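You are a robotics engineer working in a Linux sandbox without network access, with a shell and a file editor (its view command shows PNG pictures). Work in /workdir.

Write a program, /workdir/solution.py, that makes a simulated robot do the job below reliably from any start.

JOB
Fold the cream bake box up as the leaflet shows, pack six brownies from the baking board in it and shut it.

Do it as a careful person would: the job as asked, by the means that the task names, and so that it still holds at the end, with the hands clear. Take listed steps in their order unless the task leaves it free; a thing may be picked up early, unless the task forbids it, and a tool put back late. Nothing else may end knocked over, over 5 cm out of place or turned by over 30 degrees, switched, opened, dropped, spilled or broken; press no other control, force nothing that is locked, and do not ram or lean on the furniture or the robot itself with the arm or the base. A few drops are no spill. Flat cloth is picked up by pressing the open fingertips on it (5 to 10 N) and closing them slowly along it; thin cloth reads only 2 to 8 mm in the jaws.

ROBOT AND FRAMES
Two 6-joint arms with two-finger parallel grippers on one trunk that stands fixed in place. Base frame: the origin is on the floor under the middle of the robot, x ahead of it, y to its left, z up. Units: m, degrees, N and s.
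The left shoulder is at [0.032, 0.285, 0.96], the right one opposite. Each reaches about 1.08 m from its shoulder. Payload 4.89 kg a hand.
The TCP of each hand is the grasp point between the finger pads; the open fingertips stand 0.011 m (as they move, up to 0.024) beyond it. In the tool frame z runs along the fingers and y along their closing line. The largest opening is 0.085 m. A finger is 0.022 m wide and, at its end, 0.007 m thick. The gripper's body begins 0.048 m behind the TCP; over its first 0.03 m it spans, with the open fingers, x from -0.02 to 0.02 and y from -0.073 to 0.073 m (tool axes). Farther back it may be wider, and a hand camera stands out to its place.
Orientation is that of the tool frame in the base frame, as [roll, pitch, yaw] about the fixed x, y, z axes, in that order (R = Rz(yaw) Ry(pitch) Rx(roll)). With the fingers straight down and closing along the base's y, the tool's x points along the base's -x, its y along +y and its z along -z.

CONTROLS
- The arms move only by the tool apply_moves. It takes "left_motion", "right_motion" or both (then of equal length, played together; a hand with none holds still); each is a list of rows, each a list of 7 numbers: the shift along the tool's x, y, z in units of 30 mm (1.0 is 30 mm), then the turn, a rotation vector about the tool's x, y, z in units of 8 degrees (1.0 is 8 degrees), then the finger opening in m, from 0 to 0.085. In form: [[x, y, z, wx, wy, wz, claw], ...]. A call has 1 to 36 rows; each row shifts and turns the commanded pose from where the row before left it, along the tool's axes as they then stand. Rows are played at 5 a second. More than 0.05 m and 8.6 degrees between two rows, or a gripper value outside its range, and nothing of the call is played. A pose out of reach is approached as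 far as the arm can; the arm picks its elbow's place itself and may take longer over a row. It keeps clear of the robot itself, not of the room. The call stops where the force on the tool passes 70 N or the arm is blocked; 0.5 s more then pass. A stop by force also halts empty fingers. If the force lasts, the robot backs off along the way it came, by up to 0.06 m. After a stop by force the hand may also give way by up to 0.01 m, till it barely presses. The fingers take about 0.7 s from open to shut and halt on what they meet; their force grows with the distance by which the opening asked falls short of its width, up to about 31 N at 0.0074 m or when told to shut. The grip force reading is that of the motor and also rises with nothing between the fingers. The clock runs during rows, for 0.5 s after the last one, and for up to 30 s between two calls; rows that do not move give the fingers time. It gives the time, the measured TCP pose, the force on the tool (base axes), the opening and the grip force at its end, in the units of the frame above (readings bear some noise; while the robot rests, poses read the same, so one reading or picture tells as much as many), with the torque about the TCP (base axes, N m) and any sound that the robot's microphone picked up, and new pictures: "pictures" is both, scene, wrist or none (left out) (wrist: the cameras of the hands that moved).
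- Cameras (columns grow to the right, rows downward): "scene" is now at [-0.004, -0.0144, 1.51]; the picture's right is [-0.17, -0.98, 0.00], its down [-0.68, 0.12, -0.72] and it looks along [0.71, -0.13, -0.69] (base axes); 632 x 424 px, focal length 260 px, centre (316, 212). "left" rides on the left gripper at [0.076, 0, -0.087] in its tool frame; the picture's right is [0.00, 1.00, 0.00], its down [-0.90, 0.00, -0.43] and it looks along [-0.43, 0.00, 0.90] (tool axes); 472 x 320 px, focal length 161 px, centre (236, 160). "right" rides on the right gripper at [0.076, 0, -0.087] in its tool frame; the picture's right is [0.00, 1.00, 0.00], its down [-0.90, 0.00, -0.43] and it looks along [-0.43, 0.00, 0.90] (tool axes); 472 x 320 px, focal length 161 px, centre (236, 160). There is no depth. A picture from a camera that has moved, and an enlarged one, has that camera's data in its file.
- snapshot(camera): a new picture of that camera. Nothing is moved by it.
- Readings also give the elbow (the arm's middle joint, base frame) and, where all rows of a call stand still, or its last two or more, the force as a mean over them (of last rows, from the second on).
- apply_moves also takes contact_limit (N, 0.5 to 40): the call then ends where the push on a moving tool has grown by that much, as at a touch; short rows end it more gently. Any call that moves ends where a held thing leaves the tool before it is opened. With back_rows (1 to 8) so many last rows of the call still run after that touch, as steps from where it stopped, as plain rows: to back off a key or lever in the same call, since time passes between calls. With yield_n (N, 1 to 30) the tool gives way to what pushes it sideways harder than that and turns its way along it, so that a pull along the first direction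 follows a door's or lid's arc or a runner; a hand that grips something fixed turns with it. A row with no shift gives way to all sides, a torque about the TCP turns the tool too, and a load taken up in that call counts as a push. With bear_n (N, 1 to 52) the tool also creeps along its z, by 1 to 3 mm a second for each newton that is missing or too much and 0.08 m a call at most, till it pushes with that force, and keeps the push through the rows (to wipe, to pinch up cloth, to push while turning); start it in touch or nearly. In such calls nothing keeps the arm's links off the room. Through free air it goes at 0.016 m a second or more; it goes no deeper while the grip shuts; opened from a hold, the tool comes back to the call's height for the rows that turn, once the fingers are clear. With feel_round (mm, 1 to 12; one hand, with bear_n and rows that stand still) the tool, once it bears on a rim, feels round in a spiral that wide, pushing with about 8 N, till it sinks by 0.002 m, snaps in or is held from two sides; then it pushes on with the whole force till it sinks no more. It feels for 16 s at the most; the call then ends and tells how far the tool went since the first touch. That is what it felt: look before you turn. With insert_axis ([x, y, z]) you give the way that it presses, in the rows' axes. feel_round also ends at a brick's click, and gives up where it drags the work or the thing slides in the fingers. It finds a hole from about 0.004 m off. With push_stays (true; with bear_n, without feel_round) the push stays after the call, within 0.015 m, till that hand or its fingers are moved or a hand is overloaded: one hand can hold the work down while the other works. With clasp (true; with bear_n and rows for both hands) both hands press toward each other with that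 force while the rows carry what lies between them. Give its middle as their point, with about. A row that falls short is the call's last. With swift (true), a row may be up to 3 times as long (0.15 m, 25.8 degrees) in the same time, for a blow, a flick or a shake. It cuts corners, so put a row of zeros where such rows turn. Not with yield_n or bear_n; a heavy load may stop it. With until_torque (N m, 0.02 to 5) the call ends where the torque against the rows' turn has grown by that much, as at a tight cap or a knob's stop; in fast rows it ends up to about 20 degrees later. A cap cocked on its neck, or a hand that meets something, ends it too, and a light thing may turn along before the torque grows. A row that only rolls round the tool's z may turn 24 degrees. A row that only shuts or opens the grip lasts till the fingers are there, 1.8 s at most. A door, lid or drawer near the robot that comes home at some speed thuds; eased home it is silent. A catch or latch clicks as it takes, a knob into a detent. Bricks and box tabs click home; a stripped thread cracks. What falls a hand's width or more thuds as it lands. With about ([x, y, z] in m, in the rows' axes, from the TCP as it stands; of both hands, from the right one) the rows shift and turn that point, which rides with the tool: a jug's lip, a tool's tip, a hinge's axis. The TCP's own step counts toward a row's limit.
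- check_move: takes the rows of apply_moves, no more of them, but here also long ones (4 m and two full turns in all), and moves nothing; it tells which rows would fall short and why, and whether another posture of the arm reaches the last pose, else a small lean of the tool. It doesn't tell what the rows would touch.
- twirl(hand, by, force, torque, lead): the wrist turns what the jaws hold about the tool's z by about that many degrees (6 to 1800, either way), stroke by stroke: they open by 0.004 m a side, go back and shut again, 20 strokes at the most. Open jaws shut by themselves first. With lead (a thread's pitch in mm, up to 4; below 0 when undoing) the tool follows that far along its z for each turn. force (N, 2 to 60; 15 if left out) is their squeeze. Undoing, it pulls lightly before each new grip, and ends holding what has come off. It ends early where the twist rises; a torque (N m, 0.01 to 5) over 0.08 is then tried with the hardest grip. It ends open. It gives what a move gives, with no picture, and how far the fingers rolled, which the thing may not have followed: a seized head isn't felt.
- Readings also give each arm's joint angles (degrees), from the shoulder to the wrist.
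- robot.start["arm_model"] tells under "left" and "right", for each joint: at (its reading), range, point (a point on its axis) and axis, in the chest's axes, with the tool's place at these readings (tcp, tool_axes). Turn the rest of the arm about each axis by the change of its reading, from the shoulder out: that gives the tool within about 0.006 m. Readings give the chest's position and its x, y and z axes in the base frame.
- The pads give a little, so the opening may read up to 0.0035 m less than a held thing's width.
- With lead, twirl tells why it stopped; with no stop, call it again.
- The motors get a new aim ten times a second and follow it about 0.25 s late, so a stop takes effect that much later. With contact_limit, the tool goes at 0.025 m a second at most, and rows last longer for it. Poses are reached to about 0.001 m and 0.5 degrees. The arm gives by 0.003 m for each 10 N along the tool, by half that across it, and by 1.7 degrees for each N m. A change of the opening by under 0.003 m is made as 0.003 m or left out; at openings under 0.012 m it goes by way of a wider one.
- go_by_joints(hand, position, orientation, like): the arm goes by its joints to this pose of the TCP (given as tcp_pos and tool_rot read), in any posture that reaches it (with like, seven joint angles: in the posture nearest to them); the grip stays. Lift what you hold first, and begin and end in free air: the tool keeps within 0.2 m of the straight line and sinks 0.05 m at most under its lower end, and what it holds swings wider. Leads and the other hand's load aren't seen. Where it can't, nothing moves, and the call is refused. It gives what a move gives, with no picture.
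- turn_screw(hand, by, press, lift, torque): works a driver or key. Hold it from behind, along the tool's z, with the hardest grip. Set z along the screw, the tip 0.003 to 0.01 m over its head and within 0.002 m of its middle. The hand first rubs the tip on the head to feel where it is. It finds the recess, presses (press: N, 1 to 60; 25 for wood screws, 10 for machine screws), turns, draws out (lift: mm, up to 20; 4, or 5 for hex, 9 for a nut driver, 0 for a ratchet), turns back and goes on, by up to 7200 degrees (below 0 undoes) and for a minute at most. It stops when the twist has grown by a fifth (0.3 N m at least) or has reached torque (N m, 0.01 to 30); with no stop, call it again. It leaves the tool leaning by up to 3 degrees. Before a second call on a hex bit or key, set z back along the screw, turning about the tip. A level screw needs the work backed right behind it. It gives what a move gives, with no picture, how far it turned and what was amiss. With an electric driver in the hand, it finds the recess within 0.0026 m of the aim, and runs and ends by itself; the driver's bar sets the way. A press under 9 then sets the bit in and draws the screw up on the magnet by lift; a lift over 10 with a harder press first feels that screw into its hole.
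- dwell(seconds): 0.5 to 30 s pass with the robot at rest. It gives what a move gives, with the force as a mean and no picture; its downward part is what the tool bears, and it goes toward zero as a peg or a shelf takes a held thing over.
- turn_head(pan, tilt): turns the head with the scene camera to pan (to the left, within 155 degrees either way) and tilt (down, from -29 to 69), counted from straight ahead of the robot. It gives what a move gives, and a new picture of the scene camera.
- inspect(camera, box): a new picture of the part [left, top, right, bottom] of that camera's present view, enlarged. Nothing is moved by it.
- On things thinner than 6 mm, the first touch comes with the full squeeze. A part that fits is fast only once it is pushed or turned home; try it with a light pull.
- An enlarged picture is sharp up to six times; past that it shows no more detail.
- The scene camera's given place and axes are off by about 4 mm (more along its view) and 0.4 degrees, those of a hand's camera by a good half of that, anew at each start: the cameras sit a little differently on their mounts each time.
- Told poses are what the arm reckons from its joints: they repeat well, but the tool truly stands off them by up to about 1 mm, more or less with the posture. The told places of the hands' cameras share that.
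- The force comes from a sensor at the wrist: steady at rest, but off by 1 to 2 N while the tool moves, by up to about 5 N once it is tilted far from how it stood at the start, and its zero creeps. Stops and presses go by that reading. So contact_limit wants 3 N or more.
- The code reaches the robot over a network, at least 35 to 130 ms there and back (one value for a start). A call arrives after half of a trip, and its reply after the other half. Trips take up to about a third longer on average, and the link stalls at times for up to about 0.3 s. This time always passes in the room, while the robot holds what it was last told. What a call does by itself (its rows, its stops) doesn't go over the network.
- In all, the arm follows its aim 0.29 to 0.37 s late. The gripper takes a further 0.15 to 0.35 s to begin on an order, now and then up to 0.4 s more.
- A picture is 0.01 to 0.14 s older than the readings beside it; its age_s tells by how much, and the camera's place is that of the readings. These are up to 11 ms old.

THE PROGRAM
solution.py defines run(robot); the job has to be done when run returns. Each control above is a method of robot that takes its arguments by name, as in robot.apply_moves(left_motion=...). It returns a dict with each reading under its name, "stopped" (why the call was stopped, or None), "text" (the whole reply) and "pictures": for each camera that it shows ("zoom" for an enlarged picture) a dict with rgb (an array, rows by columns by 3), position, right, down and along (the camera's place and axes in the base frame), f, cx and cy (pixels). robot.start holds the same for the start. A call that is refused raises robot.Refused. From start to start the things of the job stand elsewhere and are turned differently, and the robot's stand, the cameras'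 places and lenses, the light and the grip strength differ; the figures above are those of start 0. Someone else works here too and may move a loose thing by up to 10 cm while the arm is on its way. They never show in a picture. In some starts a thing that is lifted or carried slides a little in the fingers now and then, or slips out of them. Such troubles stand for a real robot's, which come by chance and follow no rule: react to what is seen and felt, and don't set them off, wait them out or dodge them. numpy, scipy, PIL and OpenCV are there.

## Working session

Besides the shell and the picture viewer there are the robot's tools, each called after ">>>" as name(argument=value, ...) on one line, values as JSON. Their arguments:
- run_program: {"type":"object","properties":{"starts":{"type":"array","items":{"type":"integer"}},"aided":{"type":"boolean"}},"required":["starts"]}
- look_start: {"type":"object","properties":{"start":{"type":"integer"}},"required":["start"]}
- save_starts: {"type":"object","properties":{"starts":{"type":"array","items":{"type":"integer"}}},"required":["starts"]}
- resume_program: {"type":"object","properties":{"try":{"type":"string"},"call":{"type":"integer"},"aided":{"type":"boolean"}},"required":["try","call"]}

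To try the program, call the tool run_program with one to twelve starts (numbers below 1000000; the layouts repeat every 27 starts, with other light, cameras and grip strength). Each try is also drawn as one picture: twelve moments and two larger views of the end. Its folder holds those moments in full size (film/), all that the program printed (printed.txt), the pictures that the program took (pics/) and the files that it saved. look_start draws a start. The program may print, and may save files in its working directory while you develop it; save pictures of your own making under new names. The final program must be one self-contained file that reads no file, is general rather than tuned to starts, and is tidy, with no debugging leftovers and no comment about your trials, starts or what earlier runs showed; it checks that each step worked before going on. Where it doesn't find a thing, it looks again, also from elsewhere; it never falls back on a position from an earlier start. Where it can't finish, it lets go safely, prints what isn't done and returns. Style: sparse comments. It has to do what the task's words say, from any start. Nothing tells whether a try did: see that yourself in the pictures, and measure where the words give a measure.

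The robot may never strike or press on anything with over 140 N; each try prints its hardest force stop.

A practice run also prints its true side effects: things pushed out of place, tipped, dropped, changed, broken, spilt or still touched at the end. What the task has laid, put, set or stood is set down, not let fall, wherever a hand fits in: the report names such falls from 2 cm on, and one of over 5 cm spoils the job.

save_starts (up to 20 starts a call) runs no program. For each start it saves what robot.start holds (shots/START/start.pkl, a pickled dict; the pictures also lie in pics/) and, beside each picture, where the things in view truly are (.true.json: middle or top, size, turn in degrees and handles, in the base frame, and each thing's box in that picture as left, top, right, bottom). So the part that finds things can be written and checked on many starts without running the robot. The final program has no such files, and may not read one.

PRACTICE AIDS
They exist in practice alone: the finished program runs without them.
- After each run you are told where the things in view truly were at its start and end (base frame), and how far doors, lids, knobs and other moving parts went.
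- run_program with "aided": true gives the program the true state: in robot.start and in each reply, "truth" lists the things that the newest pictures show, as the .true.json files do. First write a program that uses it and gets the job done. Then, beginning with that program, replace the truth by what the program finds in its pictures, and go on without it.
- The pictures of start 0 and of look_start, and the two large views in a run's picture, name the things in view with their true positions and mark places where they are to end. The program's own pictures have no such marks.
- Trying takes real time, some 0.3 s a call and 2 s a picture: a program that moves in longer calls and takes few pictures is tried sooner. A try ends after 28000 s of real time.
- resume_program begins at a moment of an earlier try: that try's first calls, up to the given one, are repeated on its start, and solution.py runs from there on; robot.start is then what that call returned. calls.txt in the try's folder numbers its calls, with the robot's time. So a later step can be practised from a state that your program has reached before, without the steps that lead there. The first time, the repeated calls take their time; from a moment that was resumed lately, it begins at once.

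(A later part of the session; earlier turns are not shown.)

```bash
cd /workdir && cat src/e_job.py
```

```text
# ---------------------------------------------------------------- ways to make each fold
# Each gives (hand, stroke) pairs, the best first. A hand works on its own side of the box.

def either_way(stroke, toward):
    """The stroke with the hand camera on one side and on the other, the one facing `toward` first."""
    return sorted((stroke, [pose.rolled() for pose in stroke]), key=lambda way: -way[0].R[:, 0] @ toward)


def side_of(box, table, hand):
    """The sign of the box's x on this hand's side."""
    return 1 if SIDE[hand] * box.R[:, 0] @ table.R[:, 1] > 0 else -1


def pin_ways(box, table, hand, at):
    return [(hand, either_way(press_stroke(box, at, (table.R @ turn(UP, swing) @ Y * SIDE[hand]) @ box.R, tilt, 44, 16), UP)[0])
            for tilt, swing in ((25, 0), (35, 0), (35, 25 * SIDE[hand]), (35, -25 * SIDE[hand]))]


def first_side_ways(box, table, along, top):
    stroke = crease_stroke(box, (-86.5, along), -X, 51.5, top, 25)
    return [(hand, way) for hand in HANDS for way in either_way(stroke, -SIDE[hand] * table.R[:, 1])]


def crease_ways(box, table, s, *crease):
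    hand = max(HANDS, key=lambda hand: s * side_of(box, table, hand))
    return [(hand, way) for way in either_way(crease_stroke(box, *crease), -table.R[:, 0])]


def ear_ways(box, table, s, t, angle):
    hand = max(HANDS, key=lambda hand: s * side_of(box, table, hand))
    return [(hand, way) for way in either_way(ear_stroke(box, s, t, angle), -table.R[:, 0])]


def lift_ways(box, table, hinge, out, *lift):
    return [(hand, way) for rise in (42, 54) for hand in (RIGHT, LEFT)
            for way in either_way(lift_stroke(box, hinge, out, side_of(box, table, hand) * X, rise, *lift), -table.R[:, 0])]


def twist_ways(box, table, front):
    return [(hand, way) for hand in (RIGHT, LEFT) for lean in (20, 0)
            for way in either_way(twist_stroke(box, front, -lean * side_of(box, table, hand)), -box.R[:, 0])]


def roll_ways(box, table):
    return [(hand, way) for hand in (RIGHT, LEFT) for lean in (15, 0)
            for way in either_way(roll_stroke(box, -lean * side_of(box, table, hand)), -box.R[:, 0])]


# ---------------------------------------------------------------- the job

DEPTH = 378
SQUEEZE = 4.5
PACKED = {'z': TABLE + 3}
LOW, HIGH = TABLE + 42, TABLE + 67
TRAY_PIN, LID_PIN, LIFT_PIN = (0, 27, 3), (0, 208, 3), (0, -5, 3)
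SIDES = [('side', s) for s in (-1, 1)]
WINGS = [('wing', s) for s in (-1, 1)]
EARS = [('ear', s, t) for s in (-1, 1) for t in (1, -1)]


def gap_to(points, state, size):
    return np.linalg.norm(np.maximum(np.abs(frame_of(state).local(points)[..., :2]) - vec(*size) / 2, 0), axis=-1).min()


def apart(a, b):
    """How far the box's far corners lie apart in two states."""
    return np.hypot(a['x'] - b['x'], a['y'] - b['y']) + 2.5 * abs(wrap(a['yaw'] - b['yaw']))


class Job:
    def __init__(self, robot):
        self.robot = robot
        self.hands = Hands(robot, self.clears)
        self.eyes = Eyes(robot, self.hands)
        self.box = {'x': 820.0, 'y': 120.0, 'z': TABLE, 'yaw': 0.0, **{hinge: 0.0 for hinge in CARD.hinges}}
        self.loose, self.former = set(), {}
        self.table = self.board = None
        self.brownies, self.packed = [], []

    @property
    def frame(self):
        return frame_of(self.box)

    # ---- moving

    def clears(self, wrists):
        """Whether an arm's wrist joints keep clear of the table and of what lies on it."""
        if not self.board:
            return wrists[:, 2].min() > TABLE + 120
        depth, _, height = self.table.local(wrists).T
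        low = wrists[height < 115]
        return np.hypot(np.minimum(depth, 0), height).min() > 79 and (not len(low) or self.clearance(low) > 70)

    def raised(self, pose):
        return Pose(pose.p + UP * max(0, max(CARD.points(self.box)[:, 2].max() + 55, TABLE + 110) - pose.p[2]), pose.R, pose.gap)

    def park(self, *hands):
        hands = hands or [hand for hand in HANDS if hand not in self.hands.pressing]
        aim = self.hands.aim
        self.hands.go({hand: [self.raised(aim[hand]), REST[hand].opened(aim[hand].gap)] for hand in hands})

    def could(self, hand, stroke):
        return self.hands.could(hand, [self.raised(stroke[0]), *stroke])

    def route(self, hand, stroke):
        """A way through free air to the start of a stroke that the arm can then follow, or None."""
        aim, entry = self.hands.aim[hand], stroke[0]
        for detour in ([], [REST[hand].opened(entry.gap)]):
            route = [self.raised(aim), self.raised(aim).opened(entry.gap), *detour, self.raised(entry), entry]
            if self.hands.can(hand, route + stroke[1:]):
                return route

    def reach(self, ways):
        """Go to the start of the first way that can be followed; returns its hand and the rest of its stroke."""
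        for hand, stroke in ways:
            route = self.route(hand, stroke)
            if route:
                self.hands.go({hand: route})
                return hand, stroke[1:]
        raise Trouble('the place is out of reach')

    def approach(self, ways):
        """Like reach, and anew if the box has been moved meanwhile."""
        for _ in range(4):
            hand, stroke = self.reach(ways())
            if self.box_in_place():
                return hand, stroke
            self.park()
            self.look()
        raise Trouble('the box does not stay in place')

    def let_go(self):
        hands = self.hands
        hands.pressing, hands.laden = {}, None
        for hand in HANDS:
            aim = hands.aim[hand]
            if aim.p[2] < self.raised(aim).p[2]:
                loosened = aim.opened(max(aim.gap, 20) if hands.pose(hand).gap > aim.gap + 1.5 else aim.gap)
                hands.go({hand: slow(12, [loosened, loosened + aim.R[:, 2] * -45])})
        self.park()

    def unpin(self):
        hands, self.hands.pressing = list(self.hands.pressing), {}
        for hand in hands:
            self.hands.go({hand: slow(15, [self.hands.aim[hand] + 30 * UP])})
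        self.park()

    def pin(self, hand, at):
        """Hold the card down with one hand."""
        if hand in self.hands.pressing and np.linalg.norm(self.frame.local(self.pinned_at) - at) < 8:
            return
        self.unpin()
        _, (near, pressed) = self.approach(lambda: pin_ways(self.frame, self.table, hand, at))
        self.hands.go({hand: [near]}, guard=7)
        free = self.hands.force(hand)[2]
        self.hands.go({hand: [pressed]})
        self.hands.pressing, self.pinned_at = {hand: pressed}, self.frame.world(at)
        if self.hands.force(hand)[2] - free < 12 or not self.box_in_place():
            raise Trouble('the card is not held down')

    def workable(self, box, ways, at):
        """The first hand that can make one of these strokes while the other holds the card down."""
        return next((hand for hand, stroke in ways if self.could(hand, stroke)
                     and any(self.could(*way) for way in pin_ways(box, self.table, OTHER[hand], at))), None)

    def fold(self, ways, at, expected, unknown):
        """Make one stroke on the pinned card, then measure the hinges that it has moved."""
        worker = self.workable(self.frame, ways(self.frame), at)
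        if not worker:
            raise Trouble('the fold is out of reach')
        self.pin(OTHER[worker], at)
        _, stroke = self.reach([way for way in ways(self.frame) if way[0] == worker])
        self.expect(expected)
        self.hands.go({worker: stroke})
        self.park()
        self.look(unknown)

    def repeat(self, what, done, step, unknown=None, tries=4):
        """Do a step till it has worked."""
        for attempt in range(tries):
            if done():
                return
            try:
                step(attempt)
            except Trouble as trouble:
                print(f'{what}: {trouble}; trying again')
                self.let_go()
                self.look(unknown)
        if not done():
            raise Trouble(f'{what} did not work')

    # ---- looking

    def view(self, hand, point, roll, distance):
        """A picture from the hand's camera over a point, or None if it cannot get there."""
        toward = unit((self.hands.arms[hand].points[0] - point) * (1, 1, 0))
        turns = [turn(np.cross(UP, toward), lean) @ turn(UP, roll) @ DOWN for lean in (0, 12, 24, 36)]
        sight = HAND_CAMERA + vec(-0.1, 0, 1) * distance
        try:
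            self.reach([(hand, [Pose(point - R @ sight, R, 0)]) for R in turns])
        except Trouble:
            return None
        return self.eyes.snap(hand)

    def box_pictures(self):
        """Ever wider and other views of the box, each with the distance within which to search it."""
        corners = np.vstack(CARD.polygons(self.box))
        yield [self.eyes.zoom(corners, 30)], 0
        self.park()
        yield [self.eyes.zoom(corners, 140)], 130
        wide = self.eyes.snap('scene')
        yield [wide], 320
        for hand in HANDS:
            picture = hand not in self.hands.pressing and self.view(hand, self.frame.origin, 0, 340)
            if picture:
                self.park()
                yield [picture, wide], 150

    def expect(self, angles):
        """Note where a stroke is to leave these hinges. The next look also allows for its having failed."""
        self.former = {hinge: self.box[hinge] for hinge in angles}
        self.box.update(angles)
        self.loose.update(angles)

    def find_box(self, guess, pictures, reach, unknown):
        if reach:
            guess = search(CARD, guess, pictures[0], pictures[0].cream, reach, 180 if reach > 200 else 40, max(10, reach / 15))
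            guess, _ = fit(CARD, card_look, guess, pictures, {'x': 30, 'y': 30, 'yaw': 10}, (20, 12, 6))
            pictures = [self.eyes.zoom(np.vstack(CARD.polygons(guess)), 30), *pictures[:-1]]
        return locate_card(guess, pictures, self.loose, unknown)

    def look(self, unknown=None):
        """Find the box, and the angles of the hinges in unknown."""
        guesses = [self.box, {**self.box, **self.former}] if self.former else [self.box]
        for pictures, reach in self.box_pictures():
            state, support = max((self.find_box(guess, pictures, reach, unknown or {}) for guess in guesses),
                                 key=lambda result: sum(result[1].values()) @ (-0.4, 1))
            if share_found(support) > 0.52:
                self.box, self.former = state, {}
                return
        raise Trouble('the box is not to be seen')

    def box_in_place(self):
        picture = self.eyes.zoom(np.vstack(CARD.polygons(self.box)), 30)
        state, support = locate_card(self.box, [picture], self.loose, {})
        return share_found(support) > 0.45 and apart(state, self.box) < 5

    def calibrate(self):
        """Correct all three cameras together on the flat blank."""
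        mounts = [(self.eyes.mounts['scene'], vec(4, 4, 8, 0.4, 0.4, 0.4))]
        mounts += [(self.eyes.mounts[hand], vec(2.3, 2.3, 5, 0.25, 0.25, 0.25)) for hand in HANDS]
        for _ in range(3):
            before, pictures = self.box, []
            for hand, along in ((LEFT, 250), (RIGHT, -130)):
                pictures += [self.view(hand, self.frame.world((0, along, 0)), *view) for view in ((-65, 300), (0, 170), (65, 300))]
                self.park()
            self.look()
            if apart(before, self.box) < 3:
                pictures = [self.eyes.zoom(np.vstack(CARD.polygons(self.box)), 30), *filter(None, pictures)]
                state, support = fit(CARD, card_look, self.box, pictures, {'x': 30, 'y': 30, 'yaw': 10},
                                     (20, 14, 10, 6, 4, 2.5, 2.5), mounts)
                if share_found(support) > 0.7:
                    self.box = state
                    return
                for mount, _ in mounts:
                    mount[:] = 0
        raise Trouble('the cameras do not agree about the blank')

    def floor_at(self, point):
        if np.abs(self.frame.local(point)[:2]).max() < 86:
            return TABLE + 3
        return TABLE + 10 * (gap_to(point, self.board, (150, 250)) == 0)

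    def find_goods(self):
        """Find the board and the brownies on it and around it."""
        self.park()
        wide = self.eyes.snap('scene')
        guesses = [self.board] if self.board else []
        guesses += [at_frame(self.box, self.table.child(200, along, 0)) for along in (-300, 300)]
        for guess in guesses:
            board, share = find_board(wide, guess, 260)
            if share > 0.45:
                picture = self.eyes.zoom(np.vstack(BOARD.polygons(board)), 110)
                self.board, share = find_board(picture, board, 24)
                self.brownies = [state for state in find_brownies(picture, self.table, self.floor_at) if state['z'] != TABLE + 3]
                if share > 0.35:
                    return
        raise Trouble('the baking board is not to be seen')

    def survey(self):
        self.hands.go({hand: [REST[hand]] for hand in HANDS})
        self.hands.rest_joints = {hand: self.hands.joints(hand) for hand in HANDS}
        pan, tilt = self.robot.start['head pan, tilt']
        for extra in (30, -30, None):
            wide = self.eyes.snap('scene')
            self.box = search(CARD, self.box, wide, wide.cream, 320, 180, 20)
            self.box, _ = fit(CARD, card_look, self.box, [wide], {'x': 30, 'y': 30, 'yaw': 10}, (20, 12, 6))
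            try:
                self.look()
                break
            except Trouble:
                if extra is None:
                    raise
                self.robot.turn_head(pan=pan + extra, tilt=tilt)
        self.calibrate()
        rough, _ = find_table_edge(self.eyes.snap('scene'), Frame(self.box['x'] - 130, self.box['y'], TABLE, 0), 190, 60, 5)
        edge, clear = find_table_edge(self.eyes.zoom(rough.world([(0, -300, 0), (0, 300, 0)]), 40), rough, 10, 2, 1)
        if clear < 0.04:
            raise Trouble("the table's edge is not to be seen")
        self.table = edge.child(0, edge.local((600, 40, TABLE))[1], 0)
        self.find_goods()

    # ---- moving the box

    def clearance(self, points):
        return min([gap_to(points, self.board, (150, 250))] + [gap_to(points, state, (43, 52)) for state in self.brownies])

    def station(self, depth, yaw, folds=()):
        """A place along the table's edge that leaves room for the hands and lets them make these folds."""
        outline = self.frame.local(CARD.points(self.box))
        ears = vec(*[(x, y, 0) for x in (-225, -180, 180, 225) for y in range(70, 190, 10)])
        places = [place for place in (self.table.child(depth, along, yaw) for along in range(-100, 500, 20))
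                  if self.clearance(place.world(outline)) > 25
                  and (yaw > -45 or all(gap_to(place.world(ears), state, (43, 52)) > 0 for state in self.brownies))
                  and self.table.local(place.origin)[1] > self.table.local(frame_of(self.board).origin)[1]]
        best = -1, None
        for place in sorted(places, key=lambda place: abs(self.table.local(place.origin)[1]))[:16]:
            count = sum(bool(fold(place)) for fold in folds)
            if count > best[0]:
                best = count, place
            if count == len(folds):
                break
        if not best[1]:
            raise Trouble('there is no room for the box')
        return best[1]

    def way_to(self, goal):
        """The frames through which the box slides to goal, clear of the things on the table."""
        start, table = self.frame, self.table
        outline = start.local(CARD.points(self.box))[::3]
        a, b, swing = table.local(start.origin), table.local(goal.origin), wrap(goal.yaw - start.yaw)
        deepest = max(DEPTH, table.local(start.world(outline))[:, 0].max())
        room = min(12, self.clearance(start.world(outline)))
        frames = []
        for t in span(0, 1, 1 / max(abs(swing) / 6, np.linalg.norm(b - a) / 20, 1)):
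            (depth, along, _), yaw = a + (b - a) * t, start.yaw + swing * t - table.yaw
            depth -= max(0, table.local(table.child(depth, along, yaw).world(outline))[:, 0].max() - deepest)
            places = [table.child(depth, along + extra, yaw) for extra in range(0, 200, 4)]
            frames.append(next((place for place in places if self.clearance(place.world(outline)) >= room), places[0]))
        return frames

    def drag(self, goal):
        """Slide the flat blank under two fingertips."""
        def ways():
            frames = self.way_to(Frame(*goal.origin, self.box['yaw']))
            for tilt in (0, 15, 30):
                for hand in HANDS:
                    hover, near, pressed = press_stroke(self.frame, (10, 30, 3), -self.table.R[:, 0] @ self.frame.R, tilt, 70, 5)
                    slide = slow(12, [pressed + 1.05 * (frame.origin - self.frame.origin) for frame in frames])
                    yield from ((hand, way) for way in either_way([hover, near, pressed, *slide], -X))

        hand, (near, *slide) = self.approach(ways)
        self.hands.go({hand: [near]}, guard=7)
        self.hands.go({hand: slide})
        self.box = at_frame(self.box, Frame(*goal.origin, self.box['yaw']))
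        self.park()
        self.look()

    def carry(self, goal):
        """Pinch a side wall and slide the box to goal."""
        def ways():
            frames = [self.frame, *self.way_to(goal)]
            for lean in (0, 20, -20):
                for hand in HANDS:
                    for s in (s for s in (-1, 1) if self.box['side', s] > 60):
                        def grip(frame, gap, height=23):
                            return wall_grip(frame, s, 15, self.box['side', s], lean, gap, height)
                        stroke = [grip(frames[0], 36, 85), grip(frames[0], 36), *slow(25, [grip(frame, 0) for frame in frames]),
                                  grip(goal, 0), grip(goal, 30), grip(goal, 30, 85)]
                        yield from ((hand, way) for way in either_way(stroke, -X))

        hand, (down, pinch, *slide, release, up) = self.approach(ways)
        self.hands.go({hand: [down]}, guard=7)
        self.hands.go({hand: [pinch] * 2})
        if not 1 < self.hands.pose(hand).gap < 6:
            raise Trouble('the wall is not between the fingers')
        self.hands.laden = hand
        self.hands.go({hand: slide})
        self.hands.laden = None
        self.box = at_frame(self.box, goal)
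        self.hands.go({hand: [release, release, up]})
        self.park()
        self.look()

    def move_box(self, depth, yaw, folds=()):
        self.unpin()
        self.find_goods()
        goal = self.station(depth, yaw, folds)
        self.repeat('moving the box', lambda: apart(self.box, at_frame(self.box, goal)) < 12, lambda _: self.carry(goal))

    # ---- folding

    def can_fold(self, ways, at):
        return lambda box: self.workable(box, ways(box), at)

    def fold_side(self, s, ways, at):
        side, ears = ('side', s), [ear for ear in EARS if ear[1] == s]
        unknown = {side: (0, 120), **{ear: (-60, 10) for ear in ears}}
        self.repeat('folding a side', lambda: self.box[side] > 76,
                    lambda attempt: self.fold(ways(168 + 5 * attempt), at, {side: 85, **dict.fromkeys(ears, -28)}, unknown), unknown)

    def fold_first_side(self):
        def goal():
            along = 1.3 * wrap(self.box['yaw'] - self.table.yaw)
            depth, now, _ = self.table.local(self.frame.origin)
            depth -= self.table.local(self.frame.world((-120, along, 0)))[0] + 34
            outline = self.frame.local(CARD.points(self.box))
            places = [self.table.child(depth, now + extra, self.box['yaw'] - self.table.yaw) for extra in sorted(range(-200, 201, 20), key=abs)]
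            return along, next((place for place in places if self.clearance(place.world(outline)) > 12
                                and self.workable(place, first_side_ways(place, self.table, along, 168), (30, along / 2, 3))), self.frame)

        def overhangs():
            shift = self.table.local(self.frame.origin) - self.table.local(goal()[1].origin)
            return -14 < shift[0] < 10 and abs(shift[1]) < 10

        self.repeat('pulling the blank to the edge', overhangs, lambda _: self.drag(goal()[1]))
        along = goal()[0]
        self.fold_side(-1, lambda top: lambda box: first_side_ways(box, self.table, along, top), (30, along / 2, 3))

    def second_side_ways(self, top):
        return lambda box: crease_ways(box, self.table, 1, (86.5, -50), X, 51.5, top, 25)

    def ear_ways(self, ear):
        return lambda box: ear_ways(box, self.table, *ear[1:], self.box['side', ear[1]] or 88)

    def front_ways(self, box):
        return lift_ways(box, self.table, (0, -91.5), -Y, 86.5, 30, 88, 0, 40)

    def fold_sides(self):
        self.fold_first_side()
        folds = [self.second_side_ways(168), *map(self.ear_ways, EARS), self.front_ways,
                 lambda box: twist_ways(box, self.table, 44), lambda box: roll_ways(box, self.table)]
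        self.move_box(15, -90, [self.can_fold(ways, TRAY_PIN) for ways in folds])
        self.fold_side(1, self.second_side_ways, TRAY_PIN)

    def fold_ears(self):
        for ear in EARS:
            unknown = {ear: (-50, 130)}
            self.repeat('folding an ear', lambda: self.box[ear] > 78,
                        lambda _: self.fold(self.ear_ways(ear), TRAY_PIN, {ear: 92}, unknown), unknown)

    def fold_front(self):
        box, unknown = lambda hinge: self.box[hinge], {'front': (0, 100), 'top': (0, 110), 'inner': (0, 110)}

        def step(_):
            if box('front') < 25:
                self.fold(self.front_ways, TRAY_PIN, {'front': 42}, {'front': (0, 80)})
            if box('top') + box('inner') < 35:
                self.fold(lambda frame: twist_ways(frame, self.table, box('front')), TRAY_PIN, {'front': 38, 'top': 49},
                          {'front': (10, 70), 'top': (0, 90)})
            rolled = {'front': 90, 'top': 80, 'inner': 100, **dict.fromkeys(SIDES + EARS, 90)}
            self.fold(lambda frame: roll_ways(frame, self.table), TRAY_PIN, rolled, unknown)

        self.repeat('rolling the front wall', lambda: box('front') > 80 and box('top') + box('inner') > 150, step, unknown)

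    def seat_front(self):
        def ways():
            return [(hand, way) for tilt in (0, 15) for hand in (RIGHT, LEFT) for way in
                    either_way(seat_stroke(self.frame, -X, tilt), -self.table.R[:, 1])]

        def step(_):
            hand, (near, *press) = self.approach(ways)
            self.hands.go({hand: [near]}, guard=7)
            self.hands.go({hand: press})
            self.box.update(front=90, top=90, inner=90)
            self.loose -= {'front', 'top', 'inner'}
            self.park()
            self.look()

        self.move_box(150, 0)
        self.repeat('locking the front wall', lambda: self.hands.clicks >= 2 and self.box['top'] == 90, step)

    def fold_lid_flaps(self):
        def flap_ways(top):
            return lambda box: lift_ways(box, self.table, (0, 315.3), Y, 70, 27, top, 15, 70)

        def wing_ways(s, top):
            return lambda box: crease_ways(box, self.table, s, (s * 82.1, 277), s * X, 42.4, top, 1)

        folds = [self.can_fold(ways, LID_PIN) for ways in (flap_ways(165), wing_ways(-1, 95), wing_ways(1, 95))]
        self.move_box(245, 90, [*folds, self.can_fold(self.lid_ways, LIFT_PIN)])
        unknown = {'flap': (0, 120)}
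        self.repeat("folding the lid's flap", lambda: self.box['flap'] > 84,
                    lambda attempt: self.fold(flap_ways(165 + 6 * attempt), LID_PIN, {'flap': 92}, unknown), unknown)
        # The wings keep most of their spring: it is their rub on the side walls that holds the lid shut.
        for wing in WINGS:
            unknown = {wing: (0, 90)}
            self.repeat('folding a wing', lambda: self.box[wing] > 33,
                        lambda _: self.fold(wing_ways(wing[1], 95), LID_PIN, {wing: 46}, unknown), unknown)

    def lid_ways(self, box, hands=(RIGHT, LEFT), top=66, rises=(42, 55), start=-5):
        return [(hand, way) for rise in rises for hand in hands for way in either_way(
            crease_stroke(box, (25 * side_of(box, self.table, hand), 91.5), Y, 223, top, 25, rise, start),
            SIDE[hand] * self.table.R[:, 1])]

    def raise_lid(self):
        unknown = {'back': (0, 60), 'lid': (-10, 20)}
        self.repeat('raising the lid', lambda: self.box['back'] + self.box['lid'] > 12,
                    lambda _: self.fold(self.lid_ways, LIFT_PIN, {'back': 22, 'lid': 0}, unknown), unknown)
```

```bash
cd /workdir && cat src/a_geometry.py src/c_robot.py; cat dbg.py dev.sh lg.sh
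```

```text
"""Fold the bake box, pack six brownies in it and shut it. Lengths are in mm, angles in degrees."""
import functools
import itertools
import re

import cv2
import numpy as np
from scipy.spatial.transform import Rotation

LEFT, RIGHT = 'left', 'right'
HANDS = (LEFT, RIGHT)
OTHER = {LEFT: RIGHT, RIGHT: LEFT}
SIDE = {LEFT: 1, RIGHT: -1}
X, Y, UP = np.eye(3)
DOWN = np.diag([-1.0, 1.0, -1.0])


class Trouble(Exception):
    """A step did not go as planned."""


class Slipped(Trouble):
    """A held thing has left the fingers."""


def vec(*values):
    return np.array(values, float)


def unit(v):
    return np.asarray(v, float) / np.linalg.norm(v, axis=-1, keepdims=True)


def sin(angle):
    return np.sin(np.radians(angle))


def cos(angle):
    return np.cos(np.radians(angle))


def wrap(angle, period=360):
    return (angle + period / 2) % period - period / 2


def span(start, end, step):
    return np.linspace(start, end, int(abs(end - start) / step) + 2)[1:]


def turn(axis, angle):
    x, y, z = axis
    k = np.array([[0, -z, y], [z, 0, -x], [-y, x, 0]]) / np.sqrt(x * x + y * y + z * z)
    return np.eye(3) + sin(angle) * k + (1 - cos(angle)) * k @ k


def axes(along, closing):
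    z = unit(along)
    y = unit(closing - z * (z @ closing))
    return np.column_stack([np.cross(y, z), y, z])


def finger_reach(gap):
    """How far the fingertips stand beyond the TCP."""
    return np.sqrt(57.5 ** 2 - (gap / 2 - 5.5) ** 2) - 33


class Pose:
    """A tool pose with the finger gap, and the pace (mm a row) at which the hand goes there."""

    def __init__(self, p, R, gap, pace=45):
        self.p, self.R, self.gap, self.pace = np.asarray(p, float), R, float(gap), pace

    def __add__(self, shift):
        return Pose(self.p + shift, self.R, self.gap, self.pace)

    def opened(self, gap):
        return Pose(self.p, self.R, gap, self.pace)

    def rolled(self):
        return Pose(self.p, self.R * (-1, -1, 1), self.gap, self.pace)


class Frame:
    def __init__(self, x, y, z, yaw):
        self.origin, self.yaw, self.R = vec(x, y, z), yaw, turn(UP, yaw)

    def world(self, points):
        return self.origin + np.asarray(points, float) @ self.R.T

    def local(self, points):
        return (np.asarray(points, float) - self.origin) @ self.R

    def child(self, x, y, yaw):
        return Frame(*self.world((x, y, 0)), self.yaw + yaw)

    def tool(self, tip, R, gap=0):
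        """The pose that puts the fingertips at tip; tip and R are given in this frame."""
        R = self.R @ R
        return Pose(self.world(tip) - R[:, 2] * finger_reach(gap), R, gap)


def slow(pace, poses):
    return [Pose(pose.p, pose.R, pose.gap, pace) for pose in poses]


def between(a, b, step, angle):
    swing = Rotation.from_matrix(a.R.T @ b.R).as_rotvec()
    rows = max(np.linalg.norm(b.p - a.p) / step, np.degrees(np.linalg.norm(swing)) / angle)
    parts = np.linspace(0, 1, max(1, int(np.ceil(rows - 1e-6))) + 1)[1:]
    turns = Rotation.from_rotvec(np.outer(parts, swing)).as_matrix()
    return [Pose(a.p + (b.p - a.p) * t, a.R @ R, b.gap) for t, R in zip(parts, turns)]


# ---------------------------------------------------------------- arms and cameras

JOINTS = [0, 1, 3, 4, 5, 6]
ROWS = 36
HAND_CAMERA = vec(76, 0, -87)
REST = {LEFT: Pose((520, 580, 1020), DOWN, 0), RIGHT: Pose((500, -600, 1020), DOWN, 0)}
BALL = unit([(x, y, z) for x in (-1, 0, 1) for y in (-1, 0, 1) for z in (-1, 0, 1) if x or y or z])


class Arm:
    """One arm's kinematics, with a margin at the ends of its joints."""

    def __init__(self, model, chest):
        self.zero = vec(*model['at'])[JOINTS]
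        self.limits = np.array(model['range'])[JOINTS] + np.outer([5, 5, 16, 5, 5, 7], [1, -1])
        self.points = (np.array(model['point'])[JOINTS] + chest) * 1000
        self.axes = unit(np.array(model['axis'])[JOINTS])
        self.tcp = (vec(*model['tcp']) + chest) * 1000
        self.tool = Rotation.from_matrix(np.transpose(model['tool_axes'])).as_matrix()

    def forward(self, joints):
        R, shift, points, directions = np.eye(3), np.zeros(3), [], []
        turns = Rotation.from_rotvec(self.axes * (joints - self.zero)[:, None], degrees=True).as_matrix()
        for point, axis, step in zip(self.points, self.axes, turns):
            points.append(R @ point + shift)
            directions.append(R @ axis)
            R = R @ step
            shift = points[-1] - R @ point
        return R @ self.tcp + shift, R @ self.tool, np.array(points), np.array(directions)

    def follows(self, joints, path, clear):
        """Whether the arm can follow the path, with its wrist joints only in places that are clear."""
        last, wrists = Pose(*self.forward(joints)[:2], 0), []
        for goal in path:
            for pose in between(last, goal, 60, 15):
                for _ in range(12):
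                    p, R, points, directions = self.forward(joints)
                    miss = np.r_[(pose.p - p) / 300, Rotation.from_matrix(pose.R @ R.T).as_rotvec()]
                    if np.abs(miss).max() < 3e-3:
                        break
                    slope = np.vstack([np.cross(directions, p - points).T / 300, directions.T])
                    step = slope.T @ np.linalg.solve(slope @ slope.T + 1e-4 * np.eye(6), miss)
                    joints = np.clip(joints + np.degrees(step) * min(1, 0.4 / np.abs(step).max()), *self.limits.T)
                else:
                    return False
                wrists += list(points[3:5])
            last = goal
        return clear(np.array(wrists))


def finger_solids(pose):
    """Corner points of convex solids that cover a gripper's fingers and their links."""
    half, tip = pose.gap / 2, finger_reach(pose.gap)
    fingers = [(12, half - 1, half + 8, tip + 1), (12, half - 1, half + 15, tip - 38)]
    links = [(20, half - 4, half + 18, tip - 38), (20, 0, half / 2 + 56, -66), (20, 0, 45, -76)]
    return [np.array([(s * x, side * y, z) for x, *ys, z in levels for y in ys for s in (-1, 1)]) @ pose.R.T + pose.p
            for levels in (fingers, links) for side in (-1, 1)]


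def hand_gap(pose, points):
    """Roughly how far the points keep from the gripper and its camera."""
    local = (points - pose.p) @ pose.R
    back, levels = finger_reach(pose.gap) - local[:, 2], (0, 37, 38, 51, 87)
    width = np.interp(back, levels, (11, 11, 20, 20, 20))
    thickness = np.interp(back, levels, vec(7, 13, 18, 32, 61) + pose.gap / 2 * vec(1, 1, 1, 0.85, 0.3))
    gripper = np.max([np.abs(local[:, 0]) - width, np.abs(local[:, 1]) - thickness, -back], axis=0)
    return min(gripper.min(), np.linalg.norm(local - HAND_CAMERA, axis=1).min() - 28)


class Hands:
    def __init__(self, robot, clear):
        self.robot, self.reply, self.clear = robot, robot.start, clear
        self.arms = {hand: Arm(robot.start['arm_model'][hand], robot.start['chest position']) for hand in HANDS}
        self.aim = {hand: self.pose(hand) for hand in HANDS}
        self.rest_joints = {}
        self.pressing = {}
        self.laden = None
        self.clicks = 0

    def pose(self, hand):
        R = Rotation.from_euler('xyz', self.reply[hand + '_tool_rot'], degrees=True).as_matrix()
        return Pose(vec(*self.reply[hand + '_tcp_pos']) * 1000, R, np.clip(self.reply[hand + '_finger_gap'] * 1000, 0, 85))

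    def force(self, hand):
        return vec(*self.reply[hand + '_wrist_force'])

    def joints(self, hand):
        return vec(*self.reply[hand + '_joint angles'])[JOINTS]

    def solids(self, hand):
        pose, points = self.pose(hand), self.arms[hand].forward(self.joints(hand))[2]
        palm, stalk, lens = pose.p + np.array([(0, 0, -110), (30, 0, -95), (85, 0, -100)]) @ pose.R.T
        limbs = [(*points[2:4], 55), (*points[3:5], 62), (*points[4:6], 62), (points[5], palm, 48), (stalk, lens, 28)]
        return finger_solids(pose) + [np.vstack([a + BALL * radius, b + BALL * radius]) for a, b, radius in limbs]

    def rows(self, hand, path):
        rows = []
        for a, b in zip([self.aim[hand], *path], path):
            swing = Rotation.from_matrix(a.R.T @ b.R).as_rotvec(degrees=True)
            rows.append([float(value) for value in (*a.R.T @ (b.p - a.p) / 30, *swing / 8, b.gap / 1000)])
        return rows

    def could(self, hand, path):
        """Whether the arm could follow the path from its rest pose."""
        return self.arms[hand].follows(self.rest_joints[hand], path, self.clear)

    def can(self, hand, path):
        """Whether the arm can follow the path from where it is."""
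        if not self.arms[hand].follows(self.joints(hand), path, self.clear):
            return False
        spaced = [path[int(k)] for k in np.linspace(0, len(path) - 1, min(len(path), ROWS))]
        try:
            return 'fall short' not in self.robot.check_move(**{hand + '_motion': self.rows(hand, spaced)})['text']
        except self.robot.Refused:
            return True

    def go(self, paths, guard=None):
        """Play the hands' paths together. A guarded move is slow and takes a touch of `guard` newtons for a mishap."""
        rows = {}
        for hand, path in {**{hand: [pose] for hand, pose in self.pressing.items()}, **paths}.items():
            rows[hand] = [pose for a, b in zip([self.aim[hand], *path], path)
                          for pose in between(a, b, b.pace, min(8, 0.57 * b.pace))]
        count = max(map(len, rows.values()))
        rows = {hand: path + path[-1:] * (count - len(path)) for hand, path in rows.items()}
        for first in range(0, count, ROWS):
            part = {hand: path[first:first + ROWS] for hand, path in rows.items()}
            self.reply = self.robot.apply_moves(**{hand + '_motion': self.rows(hand, path) for hand, path in part.items()},
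                                                **({'contact_limit': guard} if guard else {}))
            self.clicks += sum(line.count('click') for line in re.findall(r'heard:.*', self.reply['text']))
            self.aim.update({hand: path[-1] for hand, path in part.items()})
            why = self.reply['stopped']
            if not why and 'out of reach' not in self.reply['text']:
                continue
            stop = re.search(r'row (\d+)', self.reply['text'])
            row = min(int(stop.group(1)) if stop else 1, len(next(iter(part.values())))) - 1
            for hand, path in part.items():
                if why or hand in paths:
                    self.aim[hand] = self.pose(hand).opened(path[row].gap)
            if not why or 'left the tool' not in why:
                raise Trouble(why or 'a pose was out of reach')
            if self.laden:
                raise Slipped('a held thing left the fingers')
            return self.go({hand: path[first + row:] for hand, path in rows.items()}, guard)


class Eyes:
    def __init__(self, robot, hands):
        self.robot, self.hands = robot, hands
        self.mounts = {camera: np.zeros(6) for camera in ('scene', *HANDS)}
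        self.wide = None

    def picture(self, data, camera):
        return Picture(data, self.mounts[camera], [solid for hand in HANDS for solid in self.hands.solids(hand)])

    def snap(self, camera):
        picture = self.picture(self.robot.snapshot(camera=camera)['pictures'][camera], camera)
        if camera == 'scene':
            self.wide = picture
        return picture

    def zoom(self, points, margin):
        """The scene camera's enlarged view of these points and margin mm around them."""
        pixels = self.wide.project(points[:, None] + BALL * margin).reshape(-1, 2)
        low = np.clip(pixels.min(0), 0, self.wide.size - 20)
        high = np.clip(pixels.max(0), low + 20, self.wide.size)
        reply = self.robot.inspect(camera='scene', box=[int(value) for value in (*low, *high)])
        return self.picture(reply['pictures']['zoom'], 'scene')




# ======== development layer
import builtins,time,traceback
np.set_printoptions(legacy='1.25')
np.set_printoptions(suppress=True,precision=1,linewidth=200)
T0=time.time()
def print(*a):
    with open('log.txt','a') as f: builtins.print(*a,file=f)
NAMES={'front wall':'front','wall top':'top','inner wall':'inner','back wall':'back','lid':'lid','lid flap':'flap'}
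for w,s_ in(('left',-1),('right',1)): NAMES.update({f'{w} side':('side',s_),f'{w} lid wing':('wing',s_),f'{w} back ear':('ear',s_,1),f'{w} front ear':('ear',s_,-1)})
def short(h): return h if isinstance(h,str) else h[0][0]+'LR'[h[1]>0]+('' if len(h)<3 else 'fb'[h[2]>0])
def true_state(truth):
    T={t['name'][15:]:t for t in truth or [] if t['name'].startswith('cream')}
    out={NAMES[k]:t['now'] for k,t in T.items() if 'now' in t}
    M={'left side':(-86.5,0),'right side':(86.5,0),'back wall':(0,91.5),'front wall':(0,-91.5)}
    if abs(out.get('back',9))<1:
        M['lid']=(0,142.7)
        if abs(out.get('lid',9))<1: M.update({'lid flap':(0,315.3),'left lid wing':(-82.1,229.5),'right lid wing':(82.1,229.5)})
    a=[M[k] for k in M if k in T]; b=[T[k]['pivot'][:2] for k in M if k in T]
    if '' in T: a.append((0,0)); b.append(T['']['centre'][:2])
    if len(a)>1:
        a=np.array(a)@[1,1j]; b=np.array(b)@[1000,1000j]
        w=np.sum((b-b.mean())*np.conj(a-a.mean())); w/=abs(w); o=b.mean()-w*a.mean()
        out.update(x=o.real,y=o.imag,yaw=np.degrees(np.angle(w)))
    return out
class Spy:
    def __init__(s,robot): s._r=robot; s.start=dict(robot.start); s.Refused=robot.Refused; s.n=RESUME['n'] if RESUME else 0; s.truth=None; s.t=0; s.last=None
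    def __getattr__(s,name):
        def call(**k):
            s.n+=1; r=getattr(s._r,name)(**k)
            if r.get('truth') is not None and r.get('pictures'): s.truth=r['truth']
            if r.get('pictures'): s.last=list(r['pictures'].values())[0]
            s.t=r.get('time_s',s.t)
            if name=='check_move':
                if 'every row' not in r['text']: print(f'   #{s.n} check',' '.join(r['text'].split())[:170])
            elif name=='apply_moves':
                extra=[l for l in r['text'].split('\n') if not l.startswith(('time_s','left_','right_','chest','head','left joints','right joints','stops so far'))]
                extra=[l for l in extra if not l.startswith('hardest press')]
                if any('arm' in l for l in extra): extra.append(str({h[0]:r[h+'_joint angles'] for h in HANDS}))
                if extra: print(f'   #{s.n} !',' | '.join(extra).replace('; the commanded pose is now the measured one','').replace('the held thing left the tool','left')[:330])
                F={h[0]:np.round(r[h+'_wrist_force']).astype(int).tolist() for h in HANDS if h+'_motion' in k and np.linalg.norm(r[h+'_wrist_force'])>6 and h not in JOB.hands.pressing}
                if F and VERBOSE: print(f'   #{s.n} force',F)
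                if TRACE and min(r[h+'_tcp_pos'][2] for h in HANDS if h+'_motion' in k and h not in JOB.hands.pressing or h+'_motion' in k and len(k)==1)<TRACE_Z and len(list(k.values())[0])>2: s.peek(r,k)
            return r
        return call
    def peek(s,r,k):
        T={}; ims=[]
        for cam in TRACE_CAMS:
            s.n+=1
            if cam=='scene':
                px=JOB.eyes.wide.project(JOB.frame.world((0,TRACE_AT,50))); q=s._r.inspect(camera='scene',box=[int(v) for v in(*np.maximum(px-(66,50),0),*np.minimum(px+(66,50),(632,424)))])
            else: q=s._r.snapshot(camera=cam)
            T.update(true_state(q.get('truth'))); im=list(q['pictures'].values())[0]['rgb']
            cv2.imwrite(f'peek_{s.n:03d}.jpg',cv2.putText(cv2.resize(im[:,:,::-1],(400,300)),str(s.n),(5,20),0,.6,(0,255,255),2))
        print(f'    peek#{s.n}',' '.join(f"{short(h)}={v:.0f}" for h,v in T.items() if h in (*TRACE,'x','y')),{h[0]:(JOB.frame.local(vec(*r[h+'_tcp_pos'])*1000).round().astype(int).tolist(),np.round(r[h+'_wrist_force']@JOB.frame.R).astype(int).tolist(),round(r[h+'_finger_gap']*1000)) for h in HANDS if h+'_motion' in k})
TRACE=None; TRACE_Z=1.0; TRACE_CAMS=['scene']; TRACE_AT=50
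def compare(state,support):
    t=true_state(JOB.robot.truth); o=''
    if 'x' in t:
        e=frame_of({**t,'z':TABLE}).local(frame_of(state).origin); o=f"e=({e[0]:.1f},{e[1]:.1f},{wrap(state['yaw']-t['yaw']):.1f})"
    o+=f' sup={share_found(support):.2f}/{sum(support.values())[0]:.0f}'
    for h in CARD.hinges:
        if h in JOB.loose or abs(t.get(h,state[h])-state[h])>4: o+=f" {short(h)}={state[h]:.0f}"+(f"/{t[h]:.0f}" if h in t else '')
    return o
_locate=locate_card
def locate_card(guess,pictures,loose,unknown):
    state,support=_locate(guess,pictures,loose,unknown)
    who=traceback.extract_stack()[-2].name
    text=compare(state,support)
    if who=='box_in_place': text=' '.join(text.split()[:2])+f' d={apart(state,guess):.1f}'
    print(f'  #{JOB.robot.n} t={JOB.robot.t:.0f} {"here" if who=="box_in_place" else who}',text)
    DUMP.append(dict(n=JOB.robot.n,guess=dict(guess),loose=list(loose),unknown=dict(unknown),state=dict(state),truth=true_state(JOB.robot.truth),mounts={k:v.copy() for k,v in JOB.eyes.mounts.items()},solids=[x for h in HANDS for x in JOB.hands.solids(h)]))
    return state,support
DUMP=[]
_fb=fit_brownie
def fit_brownie(guess,picture,reach): return _told(_fb(guess,picture,reach),guess)
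_sb=settle_brownie
def settle_brownie(guess,picture,slack): return _told(_sb(guess,picture,slack),guess)
def _told(o,guess):
    who=traceback.extract_stack()[-3].name
    if who in('hover_over','pack_one'):
        t=[b for b in JOB.robot.truth or [] if b['name']=='brownie']; t=min(t,key=lambda b:np.hypot(b['centre'][0]*1000-guess['x'],b['centre'][1]*1000-guess['y'])) if t else None
        print(f'  #{JOB.robot.n} {who}',o and f"d=({o['x']-guess['x']:.1f},{o['y']-guess['y']:.1f},{wrap(o['yaw']-guess['yaw'],180):.0f}) sup={o['support']:.2f}",t and berr(o or guess,t))
        if not o or SAVE: cv2.imwrite(f'fb_{JOB.robot.n:03d}.png',JOB.robot.last['rgb'][:,:,::-1])
    return o
SAVE=False
def berr(o,t): return f"err=({o['x']-t['centre'][0]*1000:.1f},{o['y']-t['centre'][1]*1000:.1f},z{o['z']+11.3-t['centre'][2]*1000:.0f},{wrap(o['yaw']-t['yaw'],180):.0f})"
_fp=Job.find_packed
def find_packed(j):
    _fp(j); L=lambda p:'(%.0f,%.0f)'%tuple(j.frame.local(p)[:2])
    t=[vec(*b['centre'])*1000 for b in j.robot.truth or [] if b['name']=='brownie']
    print(f'  #{j.robot.n} t={j.robot.t:.0f} out={len(j.brownies)} in',' '.join('(%.0f,%.0f)%.0f'%(x,y,wrap(a+90,180)) for x,y,a in j.packed),'true',' '.join(L(p)+(f'z{p[2]:.0f}' if p[2]>757 else '') for p in t if np.abs(j.frame.local(p)[:2]).max()<100))
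    cv2.imwrite(f'packed_{j.robot.n:03d}.png',j.robot.last['rgb'][:,:,::-1])
Job.find_packed=find_packed
def snapshot_state(j,k):
    r=lambda d:{a:round(float(b),2) for a,b in d.items()}
    return dict(k=k,n=j.robot.n,box=r(j.box),loose=list(j.loose),table=[*j.table.origin.tolist(),float(j.table.yaw)],board=r(j.board),brownies=[r(b) for b in j.brownies],
        mounts={a:b.tolist() for a,b in j.eyes.mounts.items()},clicks=j.hands.clicks,rest={h:q.tolist() for h,q in j.hands.rest_joints.items()},model=j.robot.start['arm_model'],
        gaps={h:j.hands.aim[h].gap for h in HANDS},
        pressing={h:(q.p.tolist(),q.R.tolist(),q.gap,q.pace,j.pinned_at.tolist()) for h,q in j.hands.pressing.items()},extra={a:getattr(j,a) for a in('packed',) if hasattr(j,a)})
def run(robot):
    global JOB
    import pickle
    robot=Spy(robot)
    if RESUME:
        robot.start['arm_model']=RESUME['model']
        if 'left_tcp_pos' not in robot.start: robot.start.update(robot.dwell(seconds=.5))
    j=JOB=Job(robot); first=0
    if RESUME:
        R=RESUME; j.box=R['box']; j.loose=set(R['loose']); j.table=Frame(*R['table']); j.board=R['board']; j.brownies=R['brownies']; j.hands.clicks=R['clicks']; first=R['k']
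        j.hands.rest_joints={h:np.array(q) for h,q in R['rest'].items()}
        for a,b in R['mounts'].items(): j.eyes.mounts[a][:]=b
        for h in HANDS: j.hands.aim[h].gap=R['gaps'][h]
        for h,(p,RR,g,pace,at) in R.get('pressing',{}).items(): j.hands.pressing[h]=j.hands.aim[h]=Pose(p,np.array(RR),g,pace); j.pinned_at=np.array(at)
        j.packed=[tuple(p) if not isinstance(p,dict) else (*j.frame.local(frame_of(p).origin)[:2],p['yaw']-j.box['yaw']) for p in R.get('extra',{}).get('packed',[])]
        j.eyes.snap('scene')
    steps='survey fold_sides fold_ears fold_front seat_front fold_lid_flaps raise_lid pack shut'.split()
    for k,name in list(enumerate(steps))[first:LAST]:
        if k:
            with open('states.txt','a') as f: builtins.print(repr(snapshot_state(j,k)),file=f)
        print(f'== {k} {name} #{robot.n} t={robot.t:.0f} real={time.time()-T0:.0f}')
        try: getattr(j,name)()
        except Exception as e:
            print('STOP',name,repr(e))
            if not isinstance(e,Trouble): print(traceback.format_exc()[-900:])
            break
        if k==0: print('  table',j.table.origin,round(j.table.yaw,1),j.frame.origin,len(j.brownies))
    else:
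        if LAST and LAST<9:
            with open('states.txt','a') as f: builtins.print(repr(snapshot_state(j,LAST)),file=f)
    pickle.dump(DUMP,open('dump.pkl','wb'))
    print(f'== end #{robot.n} t={robot.t:.0f} real={time.time()-T0:.0f}')
#!/bin/bash
# dev.sh LAST [run_dir stage]  -> solution.py with the development layer
R=None; [ -n "$2" ] && R=$(grep "^{'k': $3," $(find runs/$2 -name states.txt) | tail -1)
printf "LAST=$1\nVERBOSE=${V:-1}\nRESUME=%s\n" "$R" > /tmp/cfg.py; echo "$X" >> /tmp/cfg.py
sh build.sh dbg.py /tmp/cfg.py; [ -n "$2" ] && echo "$R" | cut -c1-30; true
#!/bin/bash
# lg.sh run_dir : log without the settled hinges
sed -E 's/ e[LR][fb]=(8[5-9]|9[0-4])(\/(8[5-9]|9[0-4]))?//g; s/ s[LR]=(8[6-9]|9[0-4])(\/(8[6-9]|9[0-4]))?//g; s/stopped in row/row/; s/; the commanded pose is now the measured one//' runs/$1/log.txt | cut -c1-${W:-230}
```

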